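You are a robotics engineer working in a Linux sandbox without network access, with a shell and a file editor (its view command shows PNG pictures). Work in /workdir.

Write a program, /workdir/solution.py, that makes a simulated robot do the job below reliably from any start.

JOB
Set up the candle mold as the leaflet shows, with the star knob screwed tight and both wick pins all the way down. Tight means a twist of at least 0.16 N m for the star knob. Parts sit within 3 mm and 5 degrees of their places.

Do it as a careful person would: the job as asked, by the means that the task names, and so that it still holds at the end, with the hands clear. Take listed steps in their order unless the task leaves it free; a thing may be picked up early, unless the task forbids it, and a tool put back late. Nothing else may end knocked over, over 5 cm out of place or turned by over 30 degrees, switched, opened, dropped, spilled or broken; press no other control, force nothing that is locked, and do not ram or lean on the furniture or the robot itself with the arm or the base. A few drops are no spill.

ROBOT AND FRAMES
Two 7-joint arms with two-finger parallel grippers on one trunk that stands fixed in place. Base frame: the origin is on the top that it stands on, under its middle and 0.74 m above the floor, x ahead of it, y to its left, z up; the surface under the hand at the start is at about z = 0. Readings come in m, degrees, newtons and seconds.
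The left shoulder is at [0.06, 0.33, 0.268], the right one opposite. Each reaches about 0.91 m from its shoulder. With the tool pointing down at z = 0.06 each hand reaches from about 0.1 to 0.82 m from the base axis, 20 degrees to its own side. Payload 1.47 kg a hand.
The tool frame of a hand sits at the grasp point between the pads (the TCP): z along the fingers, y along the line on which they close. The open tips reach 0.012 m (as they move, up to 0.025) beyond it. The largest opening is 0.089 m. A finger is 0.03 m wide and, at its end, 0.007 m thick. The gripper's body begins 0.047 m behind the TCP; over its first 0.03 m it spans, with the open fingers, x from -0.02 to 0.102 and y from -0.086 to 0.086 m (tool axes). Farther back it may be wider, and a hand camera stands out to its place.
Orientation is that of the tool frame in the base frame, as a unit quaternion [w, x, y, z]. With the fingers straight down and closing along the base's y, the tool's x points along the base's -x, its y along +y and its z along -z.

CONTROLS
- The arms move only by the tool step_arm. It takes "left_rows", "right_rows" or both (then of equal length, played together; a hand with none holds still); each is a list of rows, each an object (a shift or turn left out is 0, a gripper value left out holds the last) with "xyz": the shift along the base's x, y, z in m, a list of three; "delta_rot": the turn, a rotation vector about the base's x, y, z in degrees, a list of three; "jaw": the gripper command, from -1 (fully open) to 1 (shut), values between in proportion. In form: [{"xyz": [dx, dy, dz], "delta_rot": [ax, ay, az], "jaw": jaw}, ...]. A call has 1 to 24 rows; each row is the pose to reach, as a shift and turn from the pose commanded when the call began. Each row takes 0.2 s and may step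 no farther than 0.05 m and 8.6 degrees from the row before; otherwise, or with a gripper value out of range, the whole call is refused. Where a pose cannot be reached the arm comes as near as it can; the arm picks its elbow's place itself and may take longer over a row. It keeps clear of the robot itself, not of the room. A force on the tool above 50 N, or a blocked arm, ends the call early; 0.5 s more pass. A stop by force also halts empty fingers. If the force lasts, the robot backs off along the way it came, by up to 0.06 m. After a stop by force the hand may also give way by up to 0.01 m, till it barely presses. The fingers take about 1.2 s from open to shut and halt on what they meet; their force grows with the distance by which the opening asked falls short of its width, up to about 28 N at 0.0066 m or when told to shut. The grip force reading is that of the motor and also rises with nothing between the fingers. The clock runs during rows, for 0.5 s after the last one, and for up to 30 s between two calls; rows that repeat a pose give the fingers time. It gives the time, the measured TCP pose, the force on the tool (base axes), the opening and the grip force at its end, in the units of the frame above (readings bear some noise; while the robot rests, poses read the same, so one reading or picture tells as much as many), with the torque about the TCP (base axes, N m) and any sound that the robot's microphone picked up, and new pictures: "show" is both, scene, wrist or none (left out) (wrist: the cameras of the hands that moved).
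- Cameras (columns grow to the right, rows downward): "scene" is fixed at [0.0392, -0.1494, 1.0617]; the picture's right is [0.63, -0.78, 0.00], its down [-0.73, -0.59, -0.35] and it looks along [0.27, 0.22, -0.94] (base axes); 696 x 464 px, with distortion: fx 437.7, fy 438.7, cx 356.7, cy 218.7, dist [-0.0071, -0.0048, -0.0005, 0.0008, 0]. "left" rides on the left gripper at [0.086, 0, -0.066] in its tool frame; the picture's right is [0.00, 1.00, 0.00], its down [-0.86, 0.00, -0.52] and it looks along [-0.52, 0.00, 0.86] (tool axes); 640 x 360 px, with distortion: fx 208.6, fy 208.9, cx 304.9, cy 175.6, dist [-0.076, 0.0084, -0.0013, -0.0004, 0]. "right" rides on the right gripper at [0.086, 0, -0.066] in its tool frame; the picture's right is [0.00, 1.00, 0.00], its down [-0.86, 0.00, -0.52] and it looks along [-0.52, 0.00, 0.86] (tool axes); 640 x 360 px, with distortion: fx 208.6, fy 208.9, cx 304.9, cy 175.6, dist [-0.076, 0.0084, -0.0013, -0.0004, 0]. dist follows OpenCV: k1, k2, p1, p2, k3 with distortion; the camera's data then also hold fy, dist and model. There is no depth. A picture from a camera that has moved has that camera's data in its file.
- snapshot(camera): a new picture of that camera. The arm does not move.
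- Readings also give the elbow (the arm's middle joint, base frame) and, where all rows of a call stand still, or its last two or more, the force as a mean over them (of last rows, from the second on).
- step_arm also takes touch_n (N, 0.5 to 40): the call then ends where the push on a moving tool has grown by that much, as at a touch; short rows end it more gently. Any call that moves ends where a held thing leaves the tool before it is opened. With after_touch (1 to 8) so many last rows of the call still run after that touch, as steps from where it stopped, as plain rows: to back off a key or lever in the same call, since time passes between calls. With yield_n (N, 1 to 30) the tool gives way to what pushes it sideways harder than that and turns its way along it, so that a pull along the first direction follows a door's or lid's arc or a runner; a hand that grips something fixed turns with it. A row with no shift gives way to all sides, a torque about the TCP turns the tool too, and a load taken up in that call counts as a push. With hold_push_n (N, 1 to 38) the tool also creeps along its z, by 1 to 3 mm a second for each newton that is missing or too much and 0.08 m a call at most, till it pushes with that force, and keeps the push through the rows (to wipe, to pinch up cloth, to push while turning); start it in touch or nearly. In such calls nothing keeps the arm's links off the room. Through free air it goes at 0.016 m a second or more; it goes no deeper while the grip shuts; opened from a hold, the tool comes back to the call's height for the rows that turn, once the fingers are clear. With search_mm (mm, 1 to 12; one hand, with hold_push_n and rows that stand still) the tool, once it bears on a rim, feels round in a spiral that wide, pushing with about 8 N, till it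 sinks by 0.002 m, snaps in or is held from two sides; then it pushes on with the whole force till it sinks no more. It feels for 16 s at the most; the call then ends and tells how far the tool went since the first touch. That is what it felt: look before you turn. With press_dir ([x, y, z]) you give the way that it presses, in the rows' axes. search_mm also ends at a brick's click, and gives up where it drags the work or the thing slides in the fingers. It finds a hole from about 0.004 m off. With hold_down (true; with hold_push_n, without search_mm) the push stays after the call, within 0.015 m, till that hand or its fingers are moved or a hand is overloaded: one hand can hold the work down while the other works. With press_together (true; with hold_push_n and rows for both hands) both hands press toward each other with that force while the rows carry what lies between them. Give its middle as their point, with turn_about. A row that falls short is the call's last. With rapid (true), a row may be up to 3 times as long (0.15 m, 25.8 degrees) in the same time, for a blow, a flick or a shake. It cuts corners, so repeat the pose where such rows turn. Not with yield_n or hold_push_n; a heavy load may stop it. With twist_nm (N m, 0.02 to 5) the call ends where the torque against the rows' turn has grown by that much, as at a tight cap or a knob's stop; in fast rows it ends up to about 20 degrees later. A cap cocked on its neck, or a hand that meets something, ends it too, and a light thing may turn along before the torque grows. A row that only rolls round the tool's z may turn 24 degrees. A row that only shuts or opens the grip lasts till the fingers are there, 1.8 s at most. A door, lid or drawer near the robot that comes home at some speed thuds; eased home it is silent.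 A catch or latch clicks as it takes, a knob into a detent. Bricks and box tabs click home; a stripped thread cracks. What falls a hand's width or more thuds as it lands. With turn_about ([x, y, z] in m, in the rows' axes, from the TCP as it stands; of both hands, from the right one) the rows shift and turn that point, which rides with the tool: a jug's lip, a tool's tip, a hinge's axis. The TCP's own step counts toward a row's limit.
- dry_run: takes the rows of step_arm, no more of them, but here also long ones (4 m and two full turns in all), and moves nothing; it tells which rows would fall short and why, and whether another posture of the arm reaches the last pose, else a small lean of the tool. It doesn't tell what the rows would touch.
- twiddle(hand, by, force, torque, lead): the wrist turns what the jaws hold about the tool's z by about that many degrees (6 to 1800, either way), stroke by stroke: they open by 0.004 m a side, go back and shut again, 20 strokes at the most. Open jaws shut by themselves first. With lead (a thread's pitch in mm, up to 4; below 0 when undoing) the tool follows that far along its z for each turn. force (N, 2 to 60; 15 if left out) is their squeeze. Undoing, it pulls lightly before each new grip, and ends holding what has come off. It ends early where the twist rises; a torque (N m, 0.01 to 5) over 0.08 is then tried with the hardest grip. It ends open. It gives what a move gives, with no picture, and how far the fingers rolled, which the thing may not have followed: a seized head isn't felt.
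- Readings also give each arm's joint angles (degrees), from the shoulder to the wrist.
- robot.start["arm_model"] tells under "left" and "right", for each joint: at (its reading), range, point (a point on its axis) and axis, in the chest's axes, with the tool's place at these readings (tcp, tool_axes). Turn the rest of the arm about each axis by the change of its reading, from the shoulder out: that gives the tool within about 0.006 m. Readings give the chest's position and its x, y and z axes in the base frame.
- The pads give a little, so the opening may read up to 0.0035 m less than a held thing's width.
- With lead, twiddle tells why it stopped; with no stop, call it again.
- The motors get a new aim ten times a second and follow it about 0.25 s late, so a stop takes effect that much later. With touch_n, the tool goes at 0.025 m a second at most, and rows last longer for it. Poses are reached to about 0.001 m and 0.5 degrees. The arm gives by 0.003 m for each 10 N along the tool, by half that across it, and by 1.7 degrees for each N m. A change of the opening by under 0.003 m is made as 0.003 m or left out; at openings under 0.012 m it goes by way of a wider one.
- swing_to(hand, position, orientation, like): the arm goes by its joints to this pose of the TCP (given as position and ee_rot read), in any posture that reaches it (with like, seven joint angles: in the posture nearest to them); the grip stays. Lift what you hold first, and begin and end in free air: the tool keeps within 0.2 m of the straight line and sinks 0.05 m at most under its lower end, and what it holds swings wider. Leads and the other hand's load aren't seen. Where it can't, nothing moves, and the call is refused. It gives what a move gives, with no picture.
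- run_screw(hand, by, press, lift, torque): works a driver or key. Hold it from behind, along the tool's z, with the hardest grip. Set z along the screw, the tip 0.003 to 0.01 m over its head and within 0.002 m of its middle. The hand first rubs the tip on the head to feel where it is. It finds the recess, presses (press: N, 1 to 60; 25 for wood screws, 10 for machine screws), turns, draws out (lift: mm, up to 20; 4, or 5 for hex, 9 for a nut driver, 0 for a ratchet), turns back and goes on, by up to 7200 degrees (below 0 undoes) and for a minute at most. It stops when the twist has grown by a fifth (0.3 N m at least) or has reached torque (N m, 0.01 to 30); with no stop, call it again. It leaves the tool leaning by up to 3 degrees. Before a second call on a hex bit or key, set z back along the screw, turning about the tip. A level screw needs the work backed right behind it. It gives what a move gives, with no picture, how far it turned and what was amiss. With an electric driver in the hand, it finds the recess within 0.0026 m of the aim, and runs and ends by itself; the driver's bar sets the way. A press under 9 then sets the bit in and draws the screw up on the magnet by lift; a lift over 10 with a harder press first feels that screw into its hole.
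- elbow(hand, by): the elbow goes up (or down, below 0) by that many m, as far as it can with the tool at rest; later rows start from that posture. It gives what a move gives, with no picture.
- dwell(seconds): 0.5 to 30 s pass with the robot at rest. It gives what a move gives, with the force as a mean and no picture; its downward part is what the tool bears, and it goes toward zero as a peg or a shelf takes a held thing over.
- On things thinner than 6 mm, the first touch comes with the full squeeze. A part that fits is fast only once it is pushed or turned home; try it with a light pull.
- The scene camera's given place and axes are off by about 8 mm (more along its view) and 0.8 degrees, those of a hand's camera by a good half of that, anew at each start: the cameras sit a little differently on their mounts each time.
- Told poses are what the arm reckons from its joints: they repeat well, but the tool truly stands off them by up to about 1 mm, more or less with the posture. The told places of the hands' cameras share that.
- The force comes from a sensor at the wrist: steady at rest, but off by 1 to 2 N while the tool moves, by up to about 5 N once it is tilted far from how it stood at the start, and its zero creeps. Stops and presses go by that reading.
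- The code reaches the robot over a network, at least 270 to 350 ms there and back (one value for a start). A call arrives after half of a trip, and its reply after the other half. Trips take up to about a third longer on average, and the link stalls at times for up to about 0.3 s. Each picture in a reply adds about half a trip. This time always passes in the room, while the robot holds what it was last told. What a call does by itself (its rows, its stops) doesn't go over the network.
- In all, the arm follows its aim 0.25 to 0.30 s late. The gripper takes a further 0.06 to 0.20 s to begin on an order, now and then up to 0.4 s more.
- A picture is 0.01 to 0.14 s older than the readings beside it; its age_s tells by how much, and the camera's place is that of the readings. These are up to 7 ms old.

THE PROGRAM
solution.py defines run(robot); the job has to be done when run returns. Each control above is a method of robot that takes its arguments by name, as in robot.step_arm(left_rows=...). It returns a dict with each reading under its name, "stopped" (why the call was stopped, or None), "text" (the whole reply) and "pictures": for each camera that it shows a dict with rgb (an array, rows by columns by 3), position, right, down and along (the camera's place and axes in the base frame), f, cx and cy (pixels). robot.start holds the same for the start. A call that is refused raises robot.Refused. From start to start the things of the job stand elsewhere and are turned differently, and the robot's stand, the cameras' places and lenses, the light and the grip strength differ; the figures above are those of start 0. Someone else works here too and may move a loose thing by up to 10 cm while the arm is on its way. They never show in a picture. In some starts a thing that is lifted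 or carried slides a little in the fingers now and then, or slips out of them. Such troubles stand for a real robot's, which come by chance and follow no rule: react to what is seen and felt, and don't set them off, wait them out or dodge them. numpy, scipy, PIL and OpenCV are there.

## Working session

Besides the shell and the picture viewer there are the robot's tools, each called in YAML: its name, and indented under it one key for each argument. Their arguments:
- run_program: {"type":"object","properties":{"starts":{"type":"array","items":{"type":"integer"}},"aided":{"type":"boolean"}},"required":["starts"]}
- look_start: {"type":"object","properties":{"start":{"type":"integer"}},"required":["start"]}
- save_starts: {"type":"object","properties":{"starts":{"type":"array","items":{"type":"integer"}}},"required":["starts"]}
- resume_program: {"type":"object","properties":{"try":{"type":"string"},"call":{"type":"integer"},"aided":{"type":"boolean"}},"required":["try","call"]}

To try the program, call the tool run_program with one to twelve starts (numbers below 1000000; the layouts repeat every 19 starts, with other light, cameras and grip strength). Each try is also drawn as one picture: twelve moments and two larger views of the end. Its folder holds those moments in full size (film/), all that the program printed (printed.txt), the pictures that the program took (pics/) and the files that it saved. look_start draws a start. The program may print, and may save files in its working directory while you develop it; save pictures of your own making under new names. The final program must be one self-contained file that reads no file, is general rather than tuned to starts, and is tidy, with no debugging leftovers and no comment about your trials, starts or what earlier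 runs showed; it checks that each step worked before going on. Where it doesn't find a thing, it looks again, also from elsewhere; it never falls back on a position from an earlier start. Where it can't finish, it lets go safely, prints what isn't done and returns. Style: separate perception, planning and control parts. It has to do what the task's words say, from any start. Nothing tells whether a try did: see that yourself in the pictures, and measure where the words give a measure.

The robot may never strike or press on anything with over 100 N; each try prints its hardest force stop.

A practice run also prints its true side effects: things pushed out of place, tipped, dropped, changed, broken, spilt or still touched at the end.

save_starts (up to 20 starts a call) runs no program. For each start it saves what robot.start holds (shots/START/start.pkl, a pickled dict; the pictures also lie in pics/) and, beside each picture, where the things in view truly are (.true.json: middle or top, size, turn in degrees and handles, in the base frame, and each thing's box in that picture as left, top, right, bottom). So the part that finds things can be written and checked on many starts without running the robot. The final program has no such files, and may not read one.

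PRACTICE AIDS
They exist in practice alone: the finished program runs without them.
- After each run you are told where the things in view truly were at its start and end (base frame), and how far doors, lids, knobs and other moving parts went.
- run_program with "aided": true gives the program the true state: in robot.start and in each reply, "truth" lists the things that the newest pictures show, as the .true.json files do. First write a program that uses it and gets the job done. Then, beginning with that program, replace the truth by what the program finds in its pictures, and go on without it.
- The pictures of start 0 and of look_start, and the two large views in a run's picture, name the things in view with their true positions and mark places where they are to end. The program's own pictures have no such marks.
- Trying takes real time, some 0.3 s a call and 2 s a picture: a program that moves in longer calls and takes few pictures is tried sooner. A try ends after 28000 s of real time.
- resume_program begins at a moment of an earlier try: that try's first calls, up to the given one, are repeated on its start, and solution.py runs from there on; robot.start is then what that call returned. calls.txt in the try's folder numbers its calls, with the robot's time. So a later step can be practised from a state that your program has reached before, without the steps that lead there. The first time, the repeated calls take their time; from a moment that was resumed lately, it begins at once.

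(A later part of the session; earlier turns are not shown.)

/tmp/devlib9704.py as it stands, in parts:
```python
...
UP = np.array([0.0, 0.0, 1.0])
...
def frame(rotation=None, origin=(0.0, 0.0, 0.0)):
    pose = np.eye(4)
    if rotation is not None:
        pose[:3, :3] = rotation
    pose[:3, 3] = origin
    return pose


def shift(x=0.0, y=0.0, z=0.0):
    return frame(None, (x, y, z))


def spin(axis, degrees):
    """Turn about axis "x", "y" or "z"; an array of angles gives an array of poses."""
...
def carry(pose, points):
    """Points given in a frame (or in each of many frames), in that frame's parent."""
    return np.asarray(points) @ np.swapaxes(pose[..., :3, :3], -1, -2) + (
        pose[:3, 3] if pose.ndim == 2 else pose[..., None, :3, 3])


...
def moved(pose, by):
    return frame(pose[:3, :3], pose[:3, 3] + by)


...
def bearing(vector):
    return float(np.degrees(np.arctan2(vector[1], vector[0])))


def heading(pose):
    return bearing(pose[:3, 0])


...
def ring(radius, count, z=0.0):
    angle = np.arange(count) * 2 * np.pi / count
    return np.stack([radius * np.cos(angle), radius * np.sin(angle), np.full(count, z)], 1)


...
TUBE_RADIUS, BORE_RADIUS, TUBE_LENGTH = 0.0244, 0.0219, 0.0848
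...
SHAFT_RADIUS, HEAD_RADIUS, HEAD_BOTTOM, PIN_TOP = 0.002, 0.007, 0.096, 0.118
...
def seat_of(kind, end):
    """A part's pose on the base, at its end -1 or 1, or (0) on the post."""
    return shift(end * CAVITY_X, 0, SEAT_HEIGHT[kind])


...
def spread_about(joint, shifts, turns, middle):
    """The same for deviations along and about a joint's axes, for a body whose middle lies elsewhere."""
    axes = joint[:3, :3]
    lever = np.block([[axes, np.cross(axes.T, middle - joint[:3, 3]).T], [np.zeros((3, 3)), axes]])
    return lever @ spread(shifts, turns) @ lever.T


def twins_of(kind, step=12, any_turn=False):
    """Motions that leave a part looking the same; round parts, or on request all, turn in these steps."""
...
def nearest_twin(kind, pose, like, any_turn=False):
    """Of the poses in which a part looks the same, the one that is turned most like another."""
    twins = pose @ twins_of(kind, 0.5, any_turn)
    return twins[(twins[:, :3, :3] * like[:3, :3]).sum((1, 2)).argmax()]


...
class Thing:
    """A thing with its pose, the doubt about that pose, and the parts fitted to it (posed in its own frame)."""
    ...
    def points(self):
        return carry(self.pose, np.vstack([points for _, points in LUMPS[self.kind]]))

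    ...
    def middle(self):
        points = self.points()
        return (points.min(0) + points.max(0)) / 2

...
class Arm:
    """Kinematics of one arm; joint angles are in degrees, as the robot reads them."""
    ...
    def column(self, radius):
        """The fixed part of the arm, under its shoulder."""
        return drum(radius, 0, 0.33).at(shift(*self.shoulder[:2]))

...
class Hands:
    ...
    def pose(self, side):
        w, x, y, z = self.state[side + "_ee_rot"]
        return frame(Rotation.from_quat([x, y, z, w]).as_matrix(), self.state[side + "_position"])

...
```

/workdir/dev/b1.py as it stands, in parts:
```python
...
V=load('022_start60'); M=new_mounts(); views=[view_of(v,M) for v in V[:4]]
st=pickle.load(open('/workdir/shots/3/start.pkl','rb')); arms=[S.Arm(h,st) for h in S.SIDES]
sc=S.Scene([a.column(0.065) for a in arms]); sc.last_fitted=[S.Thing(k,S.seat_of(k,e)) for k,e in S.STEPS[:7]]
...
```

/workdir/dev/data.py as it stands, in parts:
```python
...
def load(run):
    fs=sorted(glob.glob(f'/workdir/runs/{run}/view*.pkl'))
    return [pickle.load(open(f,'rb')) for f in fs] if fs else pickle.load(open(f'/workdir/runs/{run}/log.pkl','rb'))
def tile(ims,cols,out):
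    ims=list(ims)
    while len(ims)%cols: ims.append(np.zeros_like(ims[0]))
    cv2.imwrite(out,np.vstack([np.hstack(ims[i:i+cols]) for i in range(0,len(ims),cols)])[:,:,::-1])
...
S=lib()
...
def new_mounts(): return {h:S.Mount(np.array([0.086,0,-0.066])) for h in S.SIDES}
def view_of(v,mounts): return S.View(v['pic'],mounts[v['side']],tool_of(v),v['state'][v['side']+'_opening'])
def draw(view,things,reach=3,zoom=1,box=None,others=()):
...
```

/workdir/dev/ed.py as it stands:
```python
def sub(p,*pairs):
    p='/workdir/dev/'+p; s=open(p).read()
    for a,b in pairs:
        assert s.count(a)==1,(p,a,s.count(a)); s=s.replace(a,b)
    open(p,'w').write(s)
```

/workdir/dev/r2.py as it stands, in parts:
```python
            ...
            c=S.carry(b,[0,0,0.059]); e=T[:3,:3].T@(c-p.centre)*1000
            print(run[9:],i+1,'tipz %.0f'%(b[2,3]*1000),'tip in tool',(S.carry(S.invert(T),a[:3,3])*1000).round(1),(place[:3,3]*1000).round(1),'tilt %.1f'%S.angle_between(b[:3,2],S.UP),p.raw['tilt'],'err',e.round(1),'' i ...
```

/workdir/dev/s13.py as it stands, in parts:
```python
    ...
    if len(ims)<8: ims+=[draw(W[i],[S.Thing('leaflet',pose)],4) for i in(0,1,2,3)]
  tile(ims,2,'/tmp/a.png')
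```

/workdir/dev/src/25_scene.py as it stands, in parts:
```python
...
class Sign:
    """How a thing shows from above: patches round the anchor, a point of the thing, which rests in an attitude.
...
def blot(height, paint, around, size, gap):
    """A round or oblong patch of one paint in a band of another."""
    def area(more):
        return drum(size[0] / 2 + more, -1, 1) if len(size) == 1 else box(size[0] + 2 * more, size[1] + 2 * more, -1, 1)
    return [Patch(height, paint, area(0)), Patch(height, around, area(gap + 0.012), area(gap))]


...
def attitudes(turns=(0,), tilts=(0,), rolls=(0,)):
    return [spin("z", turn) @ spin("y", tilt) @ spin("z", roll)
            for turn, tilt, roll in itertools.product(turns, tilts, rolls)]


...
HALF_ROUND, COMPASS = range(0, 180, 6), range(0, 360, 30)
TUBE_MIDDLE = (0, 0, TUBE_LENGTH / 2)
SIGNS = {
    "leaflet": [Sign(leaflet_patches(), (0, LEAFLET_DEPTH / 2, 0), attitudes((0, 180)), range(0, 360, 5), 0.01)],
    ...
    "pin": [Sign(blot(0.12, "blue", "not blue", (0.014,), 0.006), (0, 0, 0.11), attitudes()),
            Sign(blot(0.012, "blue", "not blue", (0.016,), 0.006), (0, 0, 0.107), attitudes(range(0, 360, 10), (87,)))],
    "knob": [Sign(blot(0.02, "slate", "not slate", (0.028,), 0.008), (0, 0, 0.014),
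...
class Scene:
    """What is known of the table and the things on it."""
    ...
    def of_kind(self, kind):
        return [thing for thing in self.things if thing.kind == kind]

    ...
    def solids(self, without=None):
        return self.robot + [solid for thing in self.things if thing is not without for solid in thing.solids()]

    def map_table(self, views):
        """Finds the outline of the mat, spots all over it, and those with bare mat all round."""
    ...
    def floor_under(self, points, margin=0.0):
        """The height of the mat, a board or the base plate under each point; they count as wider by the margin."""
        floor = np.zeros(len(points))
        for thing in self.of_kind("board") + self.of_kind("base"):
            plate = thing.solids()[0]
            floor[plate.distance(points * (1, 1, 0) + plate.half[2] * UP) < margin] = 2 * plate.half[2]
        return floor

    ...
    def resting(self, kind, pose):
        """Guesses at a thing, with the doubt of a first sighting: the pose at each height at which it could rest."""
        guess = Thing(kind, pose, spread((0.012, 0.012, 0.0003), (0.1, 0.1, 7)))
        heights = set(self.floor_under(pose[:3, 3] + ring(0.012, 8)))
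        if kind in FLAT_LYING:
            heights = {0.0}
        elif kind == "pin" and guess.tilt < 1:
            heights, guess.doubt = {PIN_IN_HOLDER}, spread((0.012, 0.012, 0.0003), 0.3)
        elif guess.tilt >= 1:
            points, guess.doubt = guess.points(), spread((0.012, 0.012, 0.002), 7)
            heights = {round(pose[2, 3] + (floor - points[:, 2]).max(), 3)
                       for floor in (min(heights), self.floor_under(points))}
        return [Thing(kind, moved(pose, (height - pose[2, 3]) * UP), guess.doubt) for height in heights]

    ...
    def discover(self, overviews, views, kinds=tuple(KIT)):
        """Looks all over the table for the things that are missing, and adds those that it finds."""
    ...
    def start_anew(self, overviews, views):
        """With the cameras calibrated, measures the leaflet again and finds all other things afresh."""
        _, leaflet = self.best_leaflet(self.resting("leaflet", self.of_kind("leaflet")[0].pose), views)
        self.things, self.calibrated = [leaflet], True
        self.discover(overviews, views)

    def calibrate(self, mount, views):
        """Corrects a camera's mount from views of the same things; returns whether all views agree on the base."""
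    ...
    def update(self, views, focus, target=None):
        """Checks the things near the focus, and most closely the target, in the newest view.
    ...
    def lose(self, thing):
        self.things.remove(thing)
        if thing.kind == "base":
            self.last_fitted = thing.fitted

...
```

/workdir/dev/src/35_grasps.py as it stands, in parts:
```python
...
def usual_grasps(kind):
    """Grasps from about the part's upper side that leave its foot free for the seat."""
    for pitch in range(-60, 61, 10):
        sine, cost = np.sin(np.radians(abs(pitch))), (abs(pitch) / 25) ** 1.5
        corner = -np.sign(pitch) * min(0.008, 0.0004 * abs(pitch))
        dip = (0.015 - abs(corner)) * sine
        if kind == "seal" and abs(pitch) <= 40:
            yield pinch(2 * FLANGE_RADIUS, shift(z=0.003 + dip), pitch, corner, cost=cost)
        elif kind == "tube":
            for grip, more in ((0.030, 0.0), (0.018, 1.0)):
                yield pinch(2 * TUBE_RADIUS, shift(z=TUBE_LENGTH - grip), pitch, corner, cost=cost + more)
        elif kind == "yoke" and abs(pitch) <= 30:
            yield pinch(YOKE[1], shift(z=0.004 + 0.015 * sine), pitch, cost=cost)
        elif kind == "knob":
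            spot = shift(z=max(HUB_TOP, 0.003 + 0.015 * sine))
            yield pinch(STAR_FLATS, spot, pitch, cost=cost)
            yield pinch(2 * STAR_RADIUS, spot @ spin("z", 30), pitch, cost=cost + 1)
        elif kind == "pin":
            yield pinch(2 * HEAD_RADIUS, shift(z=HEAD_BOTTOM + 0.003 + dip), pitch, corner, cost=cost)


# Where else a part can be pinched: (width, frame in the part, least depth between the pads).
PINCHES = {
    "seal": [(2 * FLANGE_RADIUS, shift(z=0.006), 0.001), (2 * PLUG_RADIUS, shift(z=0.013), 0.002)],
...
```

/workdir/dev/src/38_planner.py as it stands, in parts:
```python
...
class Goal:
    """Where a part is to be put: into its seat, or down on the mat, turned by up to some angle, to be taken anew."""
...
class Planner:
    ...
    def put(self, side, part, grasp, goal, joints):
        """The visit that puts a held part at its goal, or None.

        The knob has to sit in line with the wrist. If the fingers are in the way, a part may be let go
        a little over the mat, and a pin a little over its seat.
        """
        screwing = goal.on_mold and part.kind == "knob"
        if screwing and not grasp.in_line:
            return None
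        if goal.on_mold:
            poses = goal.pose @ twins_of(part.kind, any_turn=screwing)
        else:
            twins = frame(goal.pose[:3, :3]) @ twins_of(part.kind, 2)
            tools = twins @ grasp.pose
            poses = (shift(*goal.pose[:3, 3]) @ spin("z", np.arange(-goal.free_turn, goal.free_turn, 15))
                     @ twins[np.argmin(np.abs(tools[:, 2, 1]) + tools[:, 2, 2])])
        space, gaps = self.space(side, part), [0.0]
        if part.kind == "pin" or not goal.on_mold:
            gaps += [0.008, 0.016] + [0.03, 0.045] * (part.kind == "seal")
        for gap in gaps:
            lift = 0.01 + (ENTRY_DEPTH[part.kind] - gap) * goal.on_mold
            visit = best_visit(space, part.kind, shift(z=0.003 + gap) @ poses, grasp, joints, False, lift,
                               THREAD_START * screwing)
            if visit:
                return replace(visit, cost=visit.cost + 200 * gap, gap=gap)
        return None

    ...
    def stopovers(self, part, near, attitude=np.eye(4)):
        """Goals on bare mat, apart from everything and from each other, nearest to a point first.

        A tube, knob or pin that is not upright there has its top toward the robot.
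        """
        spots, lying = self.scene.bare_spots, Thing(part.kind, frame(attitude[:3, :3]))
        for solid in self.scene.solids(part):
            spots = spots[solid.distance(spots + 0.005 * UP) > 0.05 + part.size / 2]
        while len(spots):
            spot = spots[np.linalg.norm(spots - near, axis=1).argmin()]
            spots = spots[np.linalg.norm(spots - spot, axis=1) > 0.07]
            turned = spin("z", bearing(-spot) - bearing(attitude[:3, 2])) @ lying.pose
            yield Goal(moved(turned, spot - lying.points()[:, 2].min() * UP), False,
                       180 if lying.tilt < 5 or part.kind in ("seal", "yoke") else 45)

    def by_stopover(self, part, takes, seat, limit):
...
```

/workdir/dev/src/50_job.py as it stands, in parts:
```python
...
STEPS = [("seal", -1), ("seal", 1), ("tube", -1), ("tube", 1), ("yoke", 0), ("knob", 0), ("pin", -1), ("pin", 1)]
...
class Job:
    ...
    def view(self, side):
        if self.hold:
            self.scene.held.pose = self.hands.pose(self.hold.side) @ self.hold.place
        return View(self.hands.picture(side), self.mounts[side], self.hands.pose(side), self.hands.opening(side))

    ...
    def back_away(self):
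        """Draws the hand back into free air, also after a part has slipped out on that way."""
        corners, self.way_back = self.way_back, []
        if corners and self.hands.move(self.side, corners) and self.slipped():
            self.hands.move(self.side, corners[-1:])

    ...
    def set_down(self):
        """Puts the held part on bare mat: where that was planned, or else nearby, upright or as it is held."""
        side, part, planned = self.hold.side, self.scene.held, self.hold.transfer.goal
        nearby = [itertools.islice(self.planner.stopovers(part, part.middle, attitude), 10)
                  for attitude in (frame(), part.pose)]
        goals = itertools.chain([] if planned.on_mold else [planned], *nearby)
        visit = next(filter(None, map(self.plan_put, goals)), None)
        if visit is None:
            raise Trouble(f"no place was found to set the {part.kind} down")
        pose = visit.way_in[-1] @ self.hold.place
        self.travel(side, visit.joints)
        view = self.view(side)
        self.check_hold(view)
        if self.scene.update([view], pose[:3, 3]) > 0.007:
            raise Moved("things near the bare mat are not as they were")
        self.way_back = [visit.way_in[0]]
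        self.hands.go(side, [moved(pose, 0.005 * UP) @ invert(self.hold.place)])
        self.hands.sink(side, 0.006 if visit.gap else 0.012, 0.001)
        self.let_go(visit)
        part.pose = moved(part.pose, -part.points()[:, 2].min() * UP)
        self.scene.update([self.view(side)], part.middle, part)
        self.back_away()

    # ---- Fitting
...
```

View /workdir/runs/023_start60/film.png

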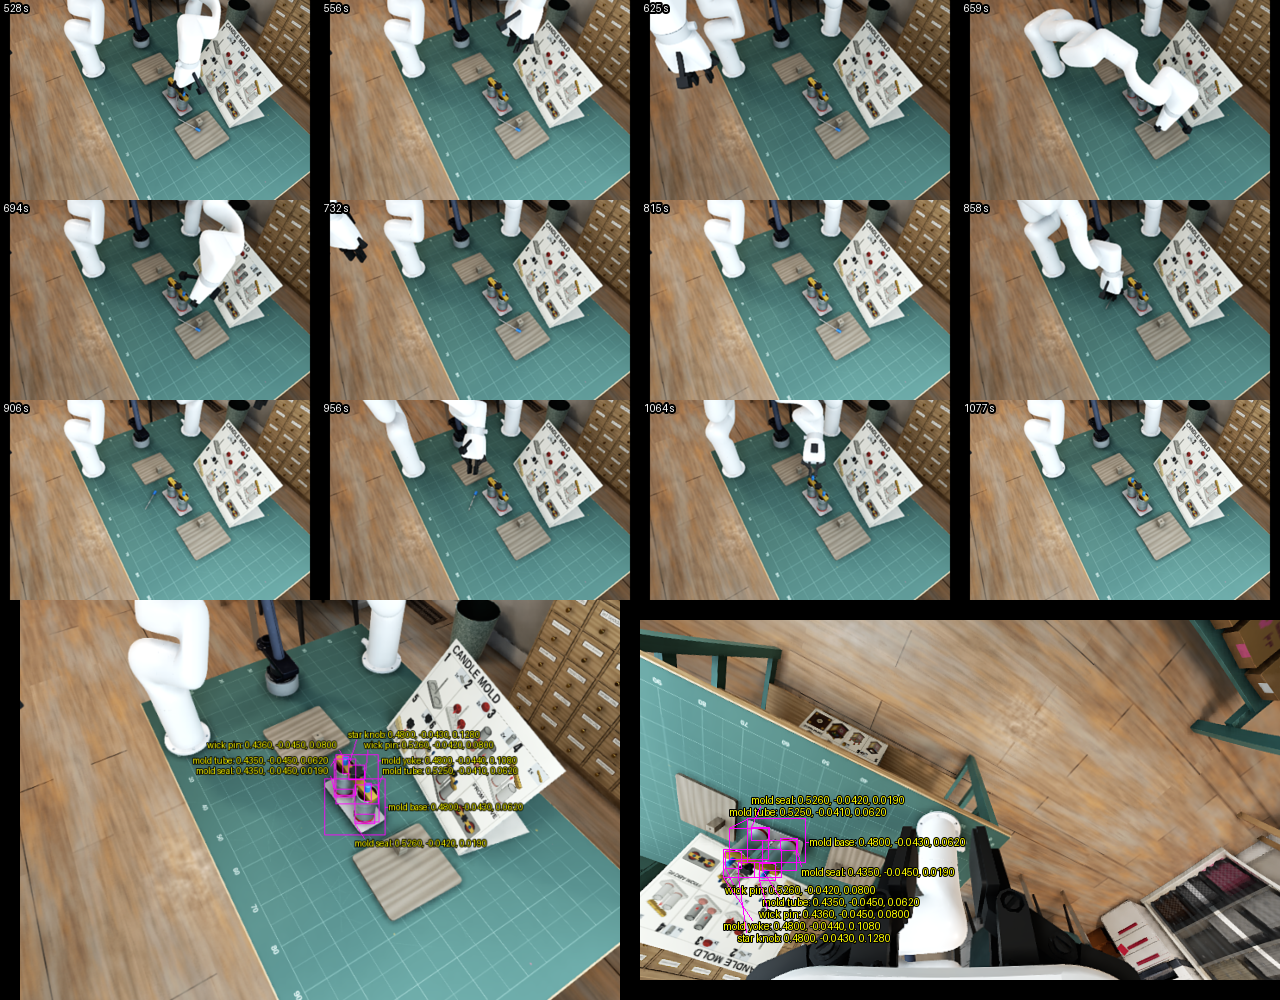

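```bash
cd /workdir/dev; awk '/c177 /{p=1} p' ../runs/023_start60/log.txt | grep -v "swing\|>> look_at\|>> fetch\|>> check" | cut -c1-190 | head -90; grep -n "c14[35] \|c15[57] \|c16[249] \|c17[146] " ../runs/023_start60/log.txt
```

```text
   c177 t964 step_ r 6x xyz=[5.9, -7.9, -39.4] delta_rot=[2.04, 1.82, -0.58] {'touch_n': 5} -> [410.1, -140.7, 30.7] F[-0.1, -0.7, 0.4] Tz0.01 op22.1/0 
   c178 t966 step_ r 1x jaw=1.0  -> [410.0, -140.6, 30.8] F[-0.2, -0.7, 0.6] Tz0.01 op3.9/25 
   c179 t968 step_ r 5x xyz=[0.0, 0.0, 146.4] delta_rot=[-2.04, -1.82, 0.58]  -> [409.6, -140.8, 177.4] F[-0.2, -0.2, 0.4] Tz0.01 op3.9/26 
   c180 view48
<< check_hold (None, [0.29, 0.29, 0.31, 0.35])
>> deliver 
>> set_down 
   c182 view49
<< check_hold (None, [0.43, 0.41, 0.41, 0.44])
   c183 t972 step_ r 4x xyz=[0.0, 0.0, -137.1] delta_rot=[-0.01, 0.01, -0.21]  -> [477.2, -172.4, 40.7] F[0.2, -0.4, 0.7] Tz-0.01 op3.9/26 
   c184 t975 step_ r 12x xyz=[0.0, 0.0, -12.0] {'touch_n': 3} -> [477.1, -172.8, 31.8] F[-0.6, -0.6, 1.1] Tz0.02 op3.7/26 stopped in row 11 (right hand): the force on the tool changed by as 
   c185 t977 step_ r 1x jaw=0.51  -> [477.2, -172.7, 31.7] F[-0.4, -0.4, 0.7] Tz0.02 op22.1/0 
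   c186 t979 step_ r 2x xyz=[-2.1, 7.3, 39.3]  -> [474.5, -165.4, 70.3] F[0.0, -0.4, 0.6] Tz0.01 op22.1/0 
   c187 view50
   c188 t981 step_ r 3x xyz=[-0.6, -0.6, 104.0] delta_rot=[0.04, -0.15, 0.37]  -> [474.5, -166.9, 174.7] F[-0.2, -0.8, 0.8] Tz0.01 op22.1/0 
<< fetch 131
>> take ('pi:r-75*', 5.2)
   c190 view51
<< look_at ('pin', None, 0.64)
   c191 t989 step_ r 3x xyz=[0.0, 0.0, -105.7]  -> [465.5, -163.1, 68.7] F[0.0, -0.5, 0.8] Tz0.01 op22.1/0 
   c192 view52
<< look_at ('pin', None, 0.62)
   c193 t993 step_ r 6x xyz=[3.9, -6.1, -39.6] delta_rot=[0.83, 0.07, 0.22] {'touch_n': 5} -> [469.6, -169.4, 29.9] F[-0.4, -0.4, 0.7] Tz0.01 op22.1/0 
   c194 t994 step_ r 1x jaw=1.0  -> [469.6, -169.4, 29.7] F[-0.2, -0.5, 0.4] Tz0.0 op3.9/26 
   c195 t996 step_ r 5x xyz=[0.0, 0.0, 147.8] delta_rot=[-0.83, -0.07, -0.22]  -> [468.5, -169.8, 176.8] F[-0.1, -0.4, 0.6] Tz0.0 op0.0/22 stopped in row 5 (right hand): the held thing left 
   c196 t997 step_ r 1x xyz=[0.8, 0.5, 0.7] delta_rot=[-0.11, -0.07, -0.34]  -> [470.0, -169.2, 178.3] F[-0.2, -0.6, 0.4] Tz0.0 op0.0/22 
   c197 view53
!! check_hold Moved the pin slipped out
!! take Moved the pin slipped out
   c198 t1000 step_ r 1x jaw=0.51  -> [469.8, -169.2, 177.9] F[0.2, -0.6, 0.6] Tz-0.01 op22.1/0 
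>> search 
   c199 view54
<< fetch 137
>> take ('pi:r-75*', 5.5)
   c200 t1006 step_ r 1x jaw=0.28  -> [469.9, -169.3, 177.9] F[0.3, -0.6, 0.5] Tz-0.01 op32.0/0 
   c202 view55
<< look_at ('pin', None, 0.61)
   c203 t1010 step_ r 3x xyz=[0.0, 0.0, -106.5]  -> [462.4, -154.1, 67.9] F[0.0, -0.4, 0.5] Tz0.0 op32.0/0 
   c204 view56
<< look_at ('pin', None, 0.54)
   c205 t1013 step_ r 7x xyz=[3.6, -9.3, -35.6] delta_rot=[3.26, 1.18, 0.04] {'touch_n': 5} -> [466.1, -163.5, 32.5] F[-0.4, -0.3, 0.9] Tz0.0 op32.0/0 
   c206 t1015 step_ r 1x jaw=1.0  -> [465.9, -163.4, 32.5] F[-0.5, -0.4, 0.9] Tz0.01 op13.6/28 
   c207 t1017 step_ r 5x xyz=[0.0, 0.0, 145.6] delta_rot=[-3.26, -1.18, -0.04]  -> [465.3, -163.6, 178.5] F[-0.5, -0.7, 0.3] Tz0.02 op13.6/28 
   c208 view57
<< check_hold (None, [0.38, 0.41, 0.41, 0.4])
>> deliver 
>> set_down 
   c210 view58
<< check_hold (None, [0.32, 0.35, 0.35, 0.34])
   c211 t1021 step_ r 4x xyz=[-0.3, -0.3, -137.4] delta_rot=[0.01, 0.02, 0.08]  -> [354.1, -128.7, 37.2] F[-0.5, -0.3, 0.9] Tz0.01 op13.6/28 
   c212 t1023 step_ r 12x xyz=[0.0, 0.0, -12.0] {'touch_n': 3} -> [354.0, -129.3, 31.9] F[-0.1, -0.4, 0.4] Tz0.01 op13.6/28 stopped in row 7 (right hand): the force on the tool changed by as
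   c213 t1025 step_ r 1x jaw=0.28  -> [354.1, -129.2, 31.9] F[0.0, -0.4, 0.5] Tz0.0 op31.5/0 
   c214 t1026 step_ r 2x xyz=[-6.6, 5.5, 39.1]  -> [347.6, -123.3, 71.2] F[-0.3, -0.4, 0.7] Tz0.01 op31.5/0 
   c215 view59
   c216 t1028 step_ r 3x xyz=[-0.1, 0.3, 104.0] delta_rot=[0.06, -0.16, -0.17]  -> [346.8, -123.5, 175.3] F[-0.2, -0.5, 1.2] Tz0.01 op31.5/0 
<< fetch 145
>> take ('pi:r-60', 8.9)
   c218 view60
<< look_at ('pin', None, 0.65)
   c219 t1039 step_ r 3x xyz=[-0.0, -0.0, -104.8]  -> [345.3, -113.9, 69.7] F[-0.5, -0.8, 1.0] Tz0.05 op31.5/0 
   c220 view61
<< look_at ('pin', None, 0.49)
   c221 t1043 step_ r 7x xyz=[7.8, -10.8, -39.0] delta_rot=[-1.42, -1.99, -0.23] {'touch_n': 5} -> [352.6, -124.8, 30.6] F[-0.3, -0.2, 0.3] Tz0.02 op31.5/0 
   c222 t1044 step_ r 1x jaw=1.0  -> [352.6, -124.4, 30.6] F[-0.5, -0.3, 1.0] Tz0.04 op14.0/28 
   c223 t1046 step_ r 5x xyz=[0.0, 0.0, 150.1] delta_rot=[1.42, 1.99, 0.23]  -> [352.6, -125.0, 181.1] F[-0.5, -0.8, 1.0] Tz0.05 op14.0/28 
   c224 view62
<< check_hold (None, [0.33, 0.39, 0.37, 0.37])
>> deliver 
>> insert 
>> sight 
   c227 view63
<< check_hold (None, [0.4, 0.41, 0.42, 0.4])
<< look_at ('base', None, 0.54)
report yoke 0.57 [-0.2, 0.2, 0.0] 0.1
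<< sight ([415.4, -31.9, 138.7], [93.7, 1.0, 74.7])
   c228 t1054 step_ r 1x xyz=[-2.3, 0.6, -3.8] delta_rot=[-1.26, -1.22, 0.22]  -> [415.4, -32.1, 259.2] F[-0.8, -0.3, 1.0] Tz0.09 op14.0/28 
>> sight 
   c229 view64
<< check_hold (None, [0.41, 0.42, 0.42, 0.42])
<< look_at ('base', None, 0.55)
report yoke 0.54 [-0.3, 0.1, 0.0] 0.1
<< sight ([415.1, -31.6, 138.8], [93.7, 1.4, 74.7])
   c230 t1056 step_ r 3x xyz=[-0.3, 0.3, -22.0] delta_rot=[-0.06, 0.05, -0.16]  -> [415.7, -31.7, 237.5] F[-0.8, -0.5, 1.2] Tz0.1 op14.0/28 
>> lower 
   c231 t1059 step_ r 9x xyz=[0.0, 0.0, -8.0] {'touch_n': 3} -> [415.7, -31.7, 229.7] F[-0.8, -0.4, 1.2] Tz0.11 op14.0/28 
   c232 t1064 step_ r 19x xyz=[0.0, 0.0, -74.9] {'touch_n': 3} -> [415.7, -31.7, 154.7] F[-0.9, -0.2, 1.3] Tz0.1 op14.0/28 
   c233 t1067 step_ r 10x xyz=[0.0, 0.0, -9.9] {'touch_n': 3} -> [415.5, -31.9, 144.8] F[-0.6, -0.4, 1.3] Tz0.09 op14.0/28 
   c234 t1068 step_ r 3x xyz=[0.0, 0.0, 0.0] {'hold_push_n': 5} -> [415.8, -31.6, 142.6] F[-0.9, 0.0, 1.2] Tz0.06 op14.0/28 
<< lower -4.2
   c235 t1070 step_ r 1x jaw=0.28  -> [415.8, -31.5, 142.6] F[-0.7, -0.3, 1.2] Tz0.09 op31.5/0 
250:   c143 view38
254:   c145 view39
270:   c155 view40
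274:   c157 view41
285:   c162 view42
289:   c164 view43
295:   c169 view44
301:   c171 view45
308:   c174 view46
312:   c176 view47
```

```bash
cd /workdir/dev; export OMP_NUM_THREADS=1; python3 - <<'E'
from ed import sub
sub('src/25_scene.py',
('''        elif guess.tilt >= 1:
            points, guess.doubt''','''        elif kind == "pin":
            head = carry(pose, PIN_HEAD)
            guess.doubt = spread_about(shift(*head), (0.012, 0.012, 0.0003), (3, 3, 7), guess.middle)
            heights = set(pose[2, 3] - head[2] + HEAD_RADIUS + self.floor_under(head + ring(0.012, 8)))
        elif guess.tilt >= 1:
            points, guess.doubt'''),
('''            Sign(blot(0.012, "blue", "not blue", (0.016,), 0.006), (0, 0, 0.107), attitudes(range(0, 360, 10), (87,)))],''',
'''            Sign(blot(0.012, "blue", "not blue", (0.016,), 0.006), PIN_HEAD, attitudes(range(0, 360, 10), (87,)))],'''),
('''TUBE_MIDDLE = (0, 0, TUBE_LENGTH / 2)
''','''TUBE_MIDDLE, PIN_HEAD = (0, 0, TUBE_LENGTH / 2), (0, 0, (HEAD_BOTTOM + PIN_TOP) / 2)
'''))
sub('src/50_job.py',
('''        part.pose = moved(part.pose, -part.points()[:, 2].min() * UP)
        self.scene.update([self.view(side)], part.middle, part)
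        self.back_away()
''','''        if part.tilt < 5:
            part.pose = shift(*part.pose[:2, 3]) @ spin("z", heading(part.pose))
            self.scene.update([self.view(side)], part.middle, part)
        else:  # It comes to rest in its own way, and is looked for afresh.
            self.scene.lose(part)
        self.back_away()
'''))
E
cat > b2.py <<'E'
from data import *
import itertools,replay
V=load('023_start60')
E
cat replay.py; cat h1.py | head -30
```

```text
"""Replays the survey of a real run from its pickled views: gives scene, mounts."""
from data import *
import re
def replay(run):
    V=load(run); L=open(f'/workdir/runs/{run}/log.txt').read(); n=len(re.findall(r'view\d+',L[:L.index('<< survey')]))
    start=pickle.load(open('/workdir/shots/%d/start.pkl'%(int(run.split('start')[1])%19),'rb'))
    arms={h:S.Arm(h,start) for h in S.SIDES}; sc=S.Scene([a.column(0.065) for a in arms.values()]); M=new_mounts()
    for h in S.SIDES: M[h].place=next(S.carry(S.invert(tool_of(v)),v['pic']['position']) for v in V if v['side']==h)
    W=[view_of(v,M) for v in V]; ov=W[:4]; sc.map_table(ov); sc.discover(ov,ov,("leaflet","base","board","seal","yoke"))
    for h in S.SIDES: sc.calibrate(M[h],[w for w in W[:n] if w.mount is M[h]])
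    sc.start_anew(ov,W[:n])
    return V,W,sc,M,n,arms
"""caches calibrated mounts per run; lists check_hold views"""
from replay import *
import os
def mounts_of(run):
    f=f'/workdir/runs/{run}/mounts.pkl'
    if not os.path.exists(f):
        V=load(run); L=open(f'/workdir/runs/{run}/log.txt').read(); n=len(re.findall(r'view\d+',L[:L.index('<< survey')]))
        start=pickle.load(open('/workdir/shots/%d/start.pkl'%(int(run.split('start')[1])%19),'rb'))
        arms={h:S.Arm(h,start) for h in S.SIDES}; sc=S.Scene([a.column(0.065) for a in arms.values()]); M=new_mounts()
        for h in S.SIDES: M[h].place=next(S.carry(S.invert(tool_of(v)),v['pic']['position']) for v in V if v['side']==h)
        W=[view_of(v,M) for v in V[:n]]; ov=W[:4]; sc.map_table(ov); sc.discover(ov,ov,("base","board","seal","yoke"))
        for h in S.SIDES: sc.calibrate(M[h],[w for w in W[:n] if w.mount is M[h]])
        pickle.dump({h:(M[h].place,M[h].pose) for h in S.SIDES},open(f,'wb'))
    d=pickle.load(open(f,'rb')); return {h:S.Mount(*d[h]) for h in S.SIDES}
def holds(run):
    """[(plan, [view numbers of check_hold], [places logged at sights])]"""
    out=[]; last=None
    for l in open(f'/workdir/runs/{run}/log.txt'):
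        if l.startswith('>> take'): out.append((l.split("'")[1],[]))
        m=re.search(r'view(\d+)',l)
        if m: last=int(m[1])
        if l.startswith('<< check_hold'): out[-1][1].append(last)
    return out
if __name__=='__main__':
    for run in sys.argv[1:]: mounts_of(run)
```

```bash
cd /workdir/dev; export OMP_NUM_THREADS=1; python3 - <<'E'
from ed import sub
sub('src/50_job.py',
('''        if part.tilt < 5:
            part.pose = shift(*part.pose[:2, 3]) @ spin("z", heading(part.pose))
''','''        part.pose = nearest_twin(part.kind, moved(part.pose, -part.points()[:, 2].min() * UP), frame())
        if part.tilt < 5:
'''))
E
cat > b2.py <<'E'
from replay import *
import itertools,time
run='023_start60'
V=load(run); L=open(f'/workdir/runs/{run}/log.txt').read(); n=len(re.findall(r'view\d+',L[:L.index('<< survey')]))
start=pickle.load(open('/workdir/shots/3/start.pkl','rb'))
arms={h:S.Arm(h,start) for h in S.SIDES}; sc=S.Scene([a.column(0.065) for a in arms.values()]); M=new_mounts(); sc.last_fitted=[S.Thing(k,S.seat_of(k,e)) for k,e in S.STEPS[:7]]
W=[view_of(v,M) for v in V]; ov=W[:4]; sc.map_table(ov); sc.discover(ov,ov,("leaflet","base","board","seal","yoke"))
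for h in S.SIDES: sc.calibrate(M[h],[w for w in W[:n] if w.mount is M[h]])
sc.start_anew(ov,W[:n]); ims=[]
def show(tag):
    for p in sc.of_kind('pin'): print(tag,'head',(S.carry(p.pose,S.PIN_HEAD)*1000).round(1),'tip',(p.pose[:3,3]*1000).round(1),'tilt %.1f'%p.tilt)
show('survey')
for a,b,c in ((11,11,12),(37,38,39),(37,40,41),(37,42,43),(45,46,47),(50,51,52),(54,55,56),(59,60,61)):
    for p in sc.of_kind('pin'): sc.lose(p)
    sc.discover([W[a-1]],[W[a-1]],('pin',)); show(a)
    if not sc.of_kind('pin'): print(a,'none'); continue
    p=sc.of_kind('pin')[0]; sc.update([W[b-1]],p.middle,p); show(b); sc.update([W[b-1],W[c-1]],p.middle,p); show(c); print()
    ims.append(draw(W[c-1],[p],zoom=2,box=(p.middle,160,90),others=sc.things))
tile(ims,2,'/tmp/a.png')
E
python3 b2.py
```

```text
survey head [664.  -44.8  16.1] tip [567.1 -90.2  13.7] tilt 88.7
11 head [663.7 -46.2  16. ] tip [567.3 -91.9   9.1] tilt 86.3
11 head [663.8 -46.2  16. ] tip [567.3 -91.9   9. ] tilt 86.3
12 head [663.8 -46.6  16.2] tip [567.3 -92.4   8.6] tilt 85.9

37 head [ 377.6 -113.2    7. ] tip [ 436.9 -201.9    0.3] tilt 86.4
38 head [ 380.  -113.7    7. ] tip [ 443.  -199.9   -0.5] tilt 86.0
39 head [ 379.3 -113.5    7.2] tip [ 442.5 -199.4   -1.1] tilt 85.6

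37 head [ 377.6 -113.2    7. ] tip [ 436.9 -201.9    0.3] tilt 86.4
40 head [ 378.9 -113.6    7.1] tip [ 441.4 -200.3    2.3] tilt 87.4
41 head [ 378.8 -113.9    7.2] tip [ 441.  -200.8    2.2] tilt 87.3

37 head [ 377.6 -113.2    7. ] tip [ 436.9 -201.9    0.3] tilt 86.4
42 head [ 378.9 -113.5    7. ] tip [ 440.7 -200.7    2.1] tilt 87.4
43 head [ 378.9 -114.3    7.3] tip [ 441.3 -201.     1.6] tilt 86.9

45 head [ 385.1 -112.     7. ] tip [ 456.9 -191.1    0.8] tilt 86.7
46 head [ 384.7 -111.7    7. ] tip [ 456.1 -191.2    0.8] tilt 86.7
47 head [ 384.2 -111.8    7.2] tip [ 455.2 -191.    -4.1] tilt 83.9

50 head [ 457.4 -141.3    7. ] tip [389.1 -59.    2.2] tilt 87.4
51 head [ 458.9 -141.5    7. ] tip [ 499.3 -240.4    0.5] tilt 86.5
52 head [ 458.6 -139.9    7.1] tip [ 499.  -238.6   -2.5] tilt 84.8

54 head [ 467.4 -166.5    7. ] tip [ 508.1 -265.2   -0.1] tilt 86.2
55 head [ 466.5 -164.9    7. ] tip [ 507.5 -263.6    0.4] tilt 86.5
56 head [ 467.  -165.5    7.3] tip [ 507.5 -264.3    0.4] tilt 86.3

59 head [ 358.  -131.6    7.1] tip [ 440.5 -199.4    0.1] tilt 86.2
60 head [ 358.4 -132.     7.1] tip [ 440.9 -199.9    0.3] tilt 86.4
61 head [ 358.  -131.7    7.3] tip [ 440.5 -199.5    0.5] tilt 86.4
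```

View /tmp/a.png

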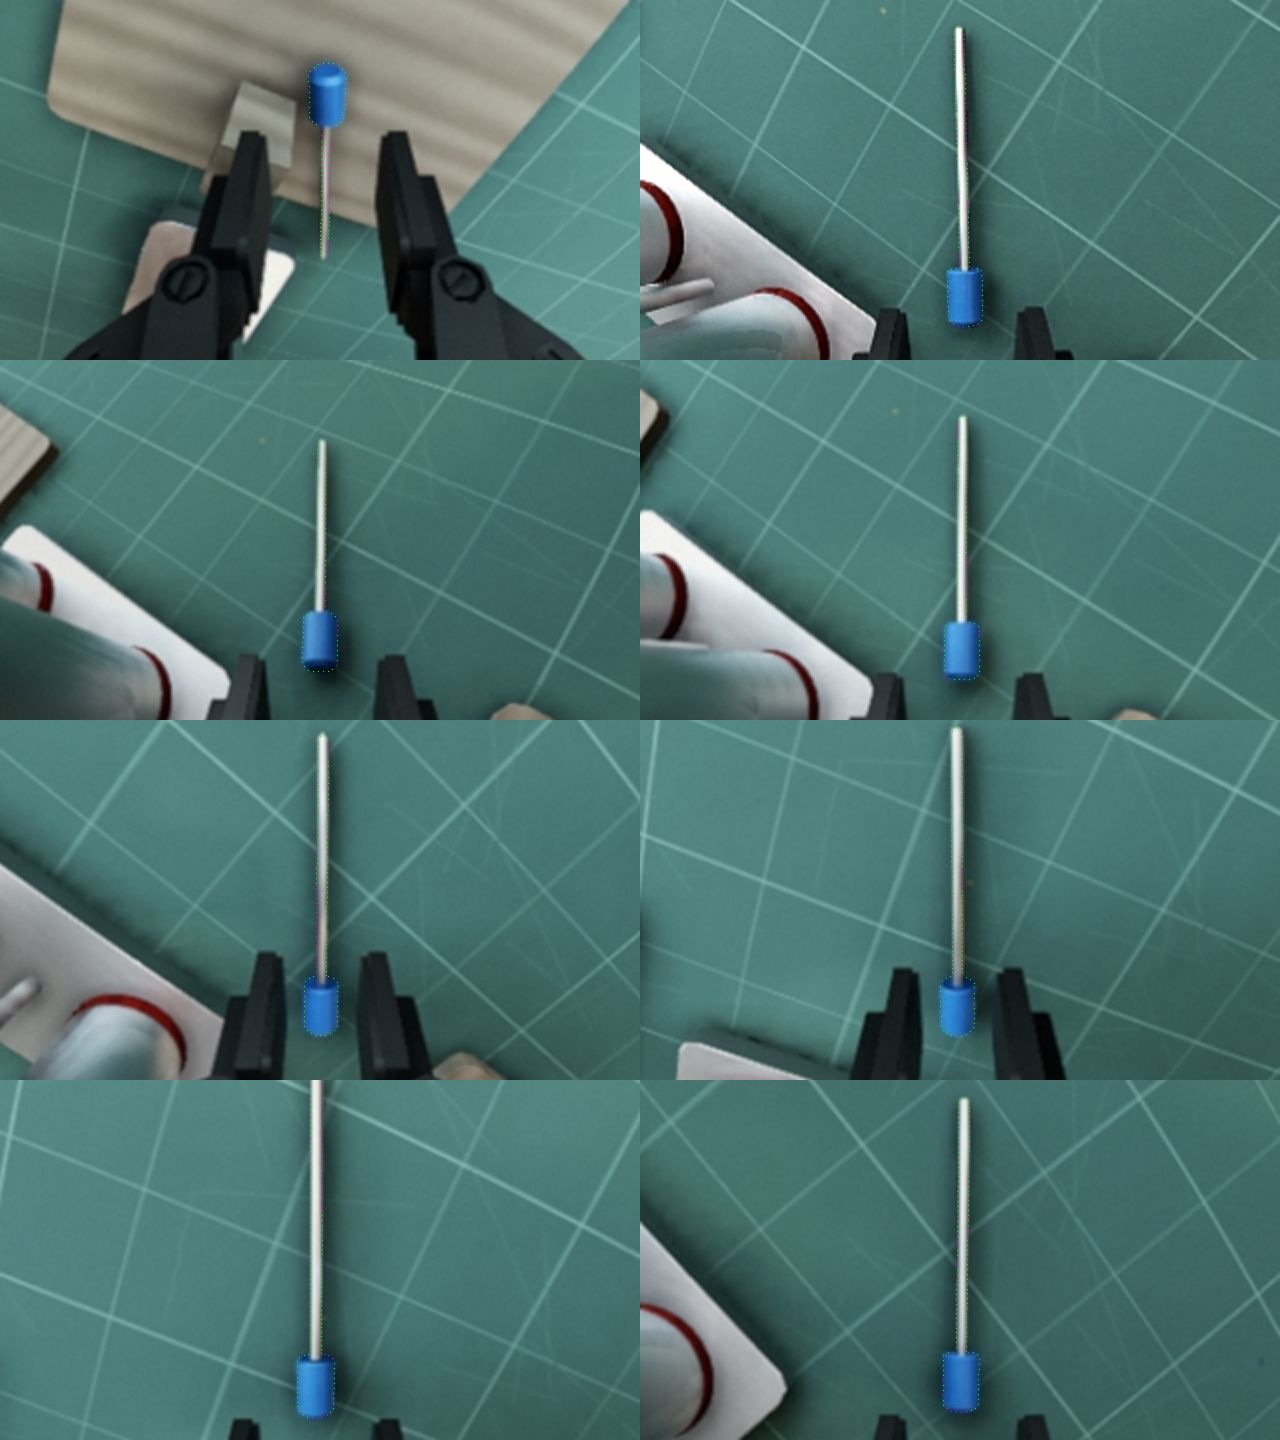

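```bash
cd /workdir/dev; export OMP_NUM_THREADS=1; python3 - <<'E'
from ed import sub
sub('src/25_scene.py',('(0.012, 0.012, 0.0003), (3, 3, 7), guess.middle)','(0.012, 0.012, 0.0003), (2, 2, 7), guess.middle)'))
sub('src/38_planner.py',
('''            twins = frame(goal.pose[:3, :3]) @ twins_of(part.kind, 2)
            tools = twins @ grasp.pose
            poses = (shift(*goal.pose[:3, 3]) @ spin("z", np.arange(-goal.free_turn, goal.free_turn, 15))
                     @ twins[np.argmin(np.abs(tools[:, 2, 1]) + tools[:, 2, 2])])
''','''            twins, middle = goal.pose @ twins_of(part.kind, 2), Thing(part.kind, goal.pose).middle
            tools = twins @ grasp.pose
            poses = (shift(*middle) @ spin("z", np.arange(-goal.free_turn, goal.free_turn, 15))
                     @ moved(twins[np.argmin(np.abs(tools[:, 2, 1]) + tools[:, 2, 2])], -middle))
'''),
('''            turned = spin("z", bearing(-spot) - bearing(attitude[:3, 2])) @ lying.pose
            yield Goal(moved(turned, spot - lying.points()[:, 2].min() * UP), False,
                       180 if lying.tilt < 5 or part.kind in ("seal", "yoke") else 45)
''','''            pose = shift(*spot) @ spin("z", bearing(-spot) - bearing(attitude[:3, 2])) @ moved(lying.pose, -foot)
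            yield Goal(pose, False, 180 if lying.tilt < 5 or part.kind in ("seal", "yoke") else 45)
'''),
('''        for solid in self.scene.solids(part):
            spots = spots[''','''        foot = np.r_[lying.middle[:2], lying.points()[:, 2].min()]
        for solid in self.scene.solids(part):
            spots = spots['''))
E
(timeout 560 python3 plan1.py 3:pin=87/1 3:pin=87/2 7:pin=87/1 5:pin=87/3 0:pin=87/4 2:pin=87/5 1:pin=87/6 10:pin=87/7 5:seal=180 3:yoke=180 7:knob=180 2:tube=90/1 > /tmp/p1.txt 2>&1 &) ; timeout 560 python3 mock1.py 1:pin.drop87 5:seal.drop180 2:yoke.drop90 3:base.move 7:tube.drop90 6; cat /tmp/p1.txt
```

```text
== 1:pin.drop87
   [dropped at [0.5  0.16 0.  ] ]
At the pin: the left arm was stopped on its way: the thing left the hand.
   !! collision move left -6.9 mm at t=469
   !! collision move left -2.8 mm at t=472
   !! collision move left -2.8 mm at t=473
The mold is set up.
   se:r0(2) se:l10(3) tu:l0(1) tu:l20(1) yo:r10(4) kn:l0(1) pi:l0(1) pi:l0(1) pi:l-45(9) | se0.3 se0.4 tu0.3 tu0.3 yo0.1 kn0.0 pi0.8 | seated 8 sim 479 pics 62 cpu 54
== 5:seal.drop180
   [dropped at [0.41 0.3  0.  ] ]
At the seal: the right arm was stopped on its way: the thing left the hand.
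At the seal: things at the seal are not as they were.
   [left tilted 62]
At the seal: things at the seal are not as they were.
At the seal: things at the seal are not as they were.
   [left tilted 76]
The mold is set up.
   se:r0(2) se:r10(2) se:l10(3) se:l-120(19)* se:r-120(20)* se:l-105(12)* se:l-75(4)* se:r-10(6) tu:l0(1) tu:l20(1) yo:r10(4) kn:l0(1) pi:l0(1) pi:l0(1) | se0.4 se0.1 tu0.2 tu0.3 yo0.0 kn0.1 pi0.3 pi0.4 | seated 8 sim 577 pics 75 cpu 249
== 2:yoke.drop90
   [dropped at [ 0.43 -0.2   0.  ] ]
At the yoke: the right arm was stopped on its way: the thing left the hand.
   [toppled]
The mold is set up.
   se:l0(2) se:l10(3) tu:l0(0) tu:r10(1) yo:r0(2) yo:r-30(13)* yo:l0(3) kn:l20(5)* kn:l0(1) pi:r0(1) pi:l0(1) | se0.3 se0.4 tu0.3 tu0.2 yo0.1 kn0.3 pi0.7 pi0.6 | seated 8 sim 543 pics 72 cpu 81
== 3:base.move
   [moved by 49 mm]
At the seal: things at the base are not as they were.
The mold is set up.
   se:r0(2) se:l0(3) tu:l0(0) tu:r-45(6) yo:r0(3) kn:l0(1) pi:l0(1) pi:l0(1) | se0.5 se0.4 tu0.2 tu0.1 yo0.0 kn0.1 pi0.7 pi0.5 | seated 8 sim 465 pics 59 cpu 67
== 7:tube.drop90
   [dropped at [0.34 0.18 0.  ] ]
At the tube: the left arm was stopped on its way: the thing left the hand.
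At the tube: things at the base are not as they were.
The mold is set up.
   se:l0(3) se:l-15(7) tu:l0(1) tu:r-10(2) tu:l-60(12) yo:r0(3) kn:l0(1) pi:r0(1) pi:r0(1) | se0.3 se0.1 tu0.3 tu0.4 yo0.1 kn0.1 pi0.8 pi0.9 | seated 8 sim 504 pics 63 cpu 105
== 6
3:pin=87/1 pi:l0(1)<1 1 17 j25> pi:r90(6)*<1 0 12 j24>87g0.0 pi:r60(10)[6s]<2 6 29 j81> cpu 11
3:pin=87/2 pi:l0(1)<1 1 17 j25> pi:l-90(6)*<2 2 23 j40>87g0.0 pi:r90(5)*<1 0 7 j11>87g0.0 pi:l-60(10)<2 2 24 j90> cpu 18
7:pin=87/1 pi:r0(1)<1 1 13 j45> pi:r-85(7)*[46s]<1 0 26 j29>87g0.0 pi:l-60(10)<2 1 31 j100> cpu 52
5:pin=87/3 pi:l0(1)<1 0 8 j53> pi:r-45(10)[76s]<2 0 15 j70> cpu 77
0:pin=87/4 pi:r0(1)<1 1 11 j39> pi:r90(6)*[7s]<1 0 30 j183>87g0.0 pi:r-45(10)[6s]<2 4 34 j94> cpu 15
2:pin=87/5 pi:l0(1)<1 0 13 j23> pi:r90(6)*<1 0 6 j46>87g0.0 pi:r60(10)[6s]<2 6 31 j106> cpu 11
1:pin=87/6 pi:l0(1)<1 0 9 j53> pi:l-90(6)*<1 1 31 j36>87g0.0 pi:r-30(9)[7s]<2 2 36 j77> cpu 13
10:pin=87/7 pi:r0(2)<1 1 12 j114> pi:r-90(8)*<1 0 27 j51>87g0.0 pi:l-60(10)<2 2 34 j99> cpu 12
5:seal=180 se:l10(3)<1 0 12 j88> se:r-120(20)*[23s]<1 5 26 j171>62g0.045 se:l0(2)<2 22 71 j118> cpu 29
3:yoke=180 yo:r-180(8)*[11s]<1 0 29 j23>180g0.0 yo:r-120(16)*[8s]<3 4 22 j126>50g0.0 yo:r0(2)<1 1 23 j31> cpu 21
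7:knob=180 kn:l-180(9)*<1 3 30 j75>180g0.0 kn:r-120(9)*[6s]<1 0 8 j146>88g0.0 kn:l60(10)*[46s]<1 0 12 j224> kn:l0(1)<1 5 34 j69> cpu 59
2:tube=90/1 tu:l0(1)<1 2 23 j40> tu:l-45(6)[11s]<2 1 21 j85> cpu 12
loaded 36 mean rise/len [0.021 0.225] high 1
```

```bash
cd /workdir/dev; grep -n -B8 -A8 "c174 " ../runs/021_start63/log.txt | cut -c1-330; grep -h REFUSED ../runs/021*/log.txt ../runs/017*/log.txt | cut -c1-260 | sort | uniq -c; grep -n -B3 -A8 REFUSED ../runs/021_start57/log.txt | cut -c1-200 | head -40
```

```text
337-   c170 t331 swing l   -> [559.7, 59.6, 175.7] F[-0.1, -0.4, 0.3] Tz0.03 op50.1/0 
338->> look_at 
339-   c171 view52
340-<< look_at ('knob', None, 0.88)
341-   c172 t333 step_ l 3x xyz=[0.0, -0.0, -99.4]  -> [560.1, 59.7, 76.2] F[0.3, -0.6, 0.5] Tz0.0 op50.1/0 
342->> look_at 
343-   c173 view53
344-<< look_at ('knob', None, 0.7)
345:   c174 t338 step_ l 7x xyz=[1.3, 0.0, -40.0] delta_rot=[-0.0, 0.01, 0.23] {'touch_n': 5} -> [569.8, 53.2, 53.9] F[0.3, -0.2, 0.3] Tz0.01 op50.1/0 
346-!! take Trouble the left hand did not arrive: it fell short
347-   c175 t340 step_ l 4x xyz=[-10.3, 6.7, 121.1] delta_rot=[1.06, 1.83, 0.06]  -> [549.9, 66.7, 156.9] F[0.4, 0.0, 0.1] Tz0.0 op50.1/0 
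348->> fetch 
349-<< fetch 43
350->> take ('kn:r0', 0.8)
351-   c176 t341 step_ r 1x jaw=-0.12  -> [200.3, -600.5, 399.4] F[0.2, 0.5, 0.4] Tz0.01 op50.1/0 
352-   c177 t343 swing l   -> [500.3, 32.6, 243.5] F[0.1, 0.0, 0.3] Tz0.01 op50.1/0 
353-   c178 t345 swing l   -> [453.3, 175.7, 420.5] F[0.2, 0.2, 0.0] Tz0.01 op50.1/0 
     12    REFUSED swing_to it found no way there; nothing moved
271->> take ('kn:r0', 5.9)
272-   c137 t295 step_ r 1x jaw=-0.12  -> [260.7, 130.5, 185.3] F[0.0, 0.8, 0.2] Tz0.0 op50.4/0 
273-   c138 t297 swing r   -> [443.6, 91.3, 306.5] F[0.0, -0.7, 0.3] Tz0.04 op50.4/0 
274:   REFUSED swing_to it found no way there; nothing moved
275-   c139 t298 swing r   -> [443.8, 91.8, 366.1] F[-0.9, -0.1, 0.8] Tz-0.03 op50.4/0 
276:   REFUSED swing_to it found no way there; nothing moved
277:   REFUSED swing_to it found no way there; nothing moved
278-   c140 t301 swing r   -> [443.9, 91.6, 425.3] F[-0.8, -0.4, 0.0] Tz0.0 op50.4/0 
279:   REFUSED swing_to it found no way there; nothing moved
280:   REFUSED swing_to it found no way there; nothing moved
281-!! take Barred no free way was found for the right arm
282->> fetch 
283-<< fetch 67
284->> take ('kn:l10*', 4.7)
285-   c141 t306 step_ l 1x jaw=-0.12  -> [200.1, 599.7, 400.1] F[0.1, 0.8, 0.0] Tz0.01 op50.1/0 
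286-   c142 t308 swing r   -> [305.1, -474.8, 398.3] F[0.2, 0.5, 0.3] Tz0.0 op50.4/0 
287-   c143 t311 swing r   -> [201.1, -598.9, 400.2] F[0.1, 0.1, 0.7] Tz0.0 op50.4/0 
288-   c144 t313 swing l   -> [465.3, 260.8, 425.8] F[0.0, 0.9, -0.2] Tz0.01 op50.1/0 
```

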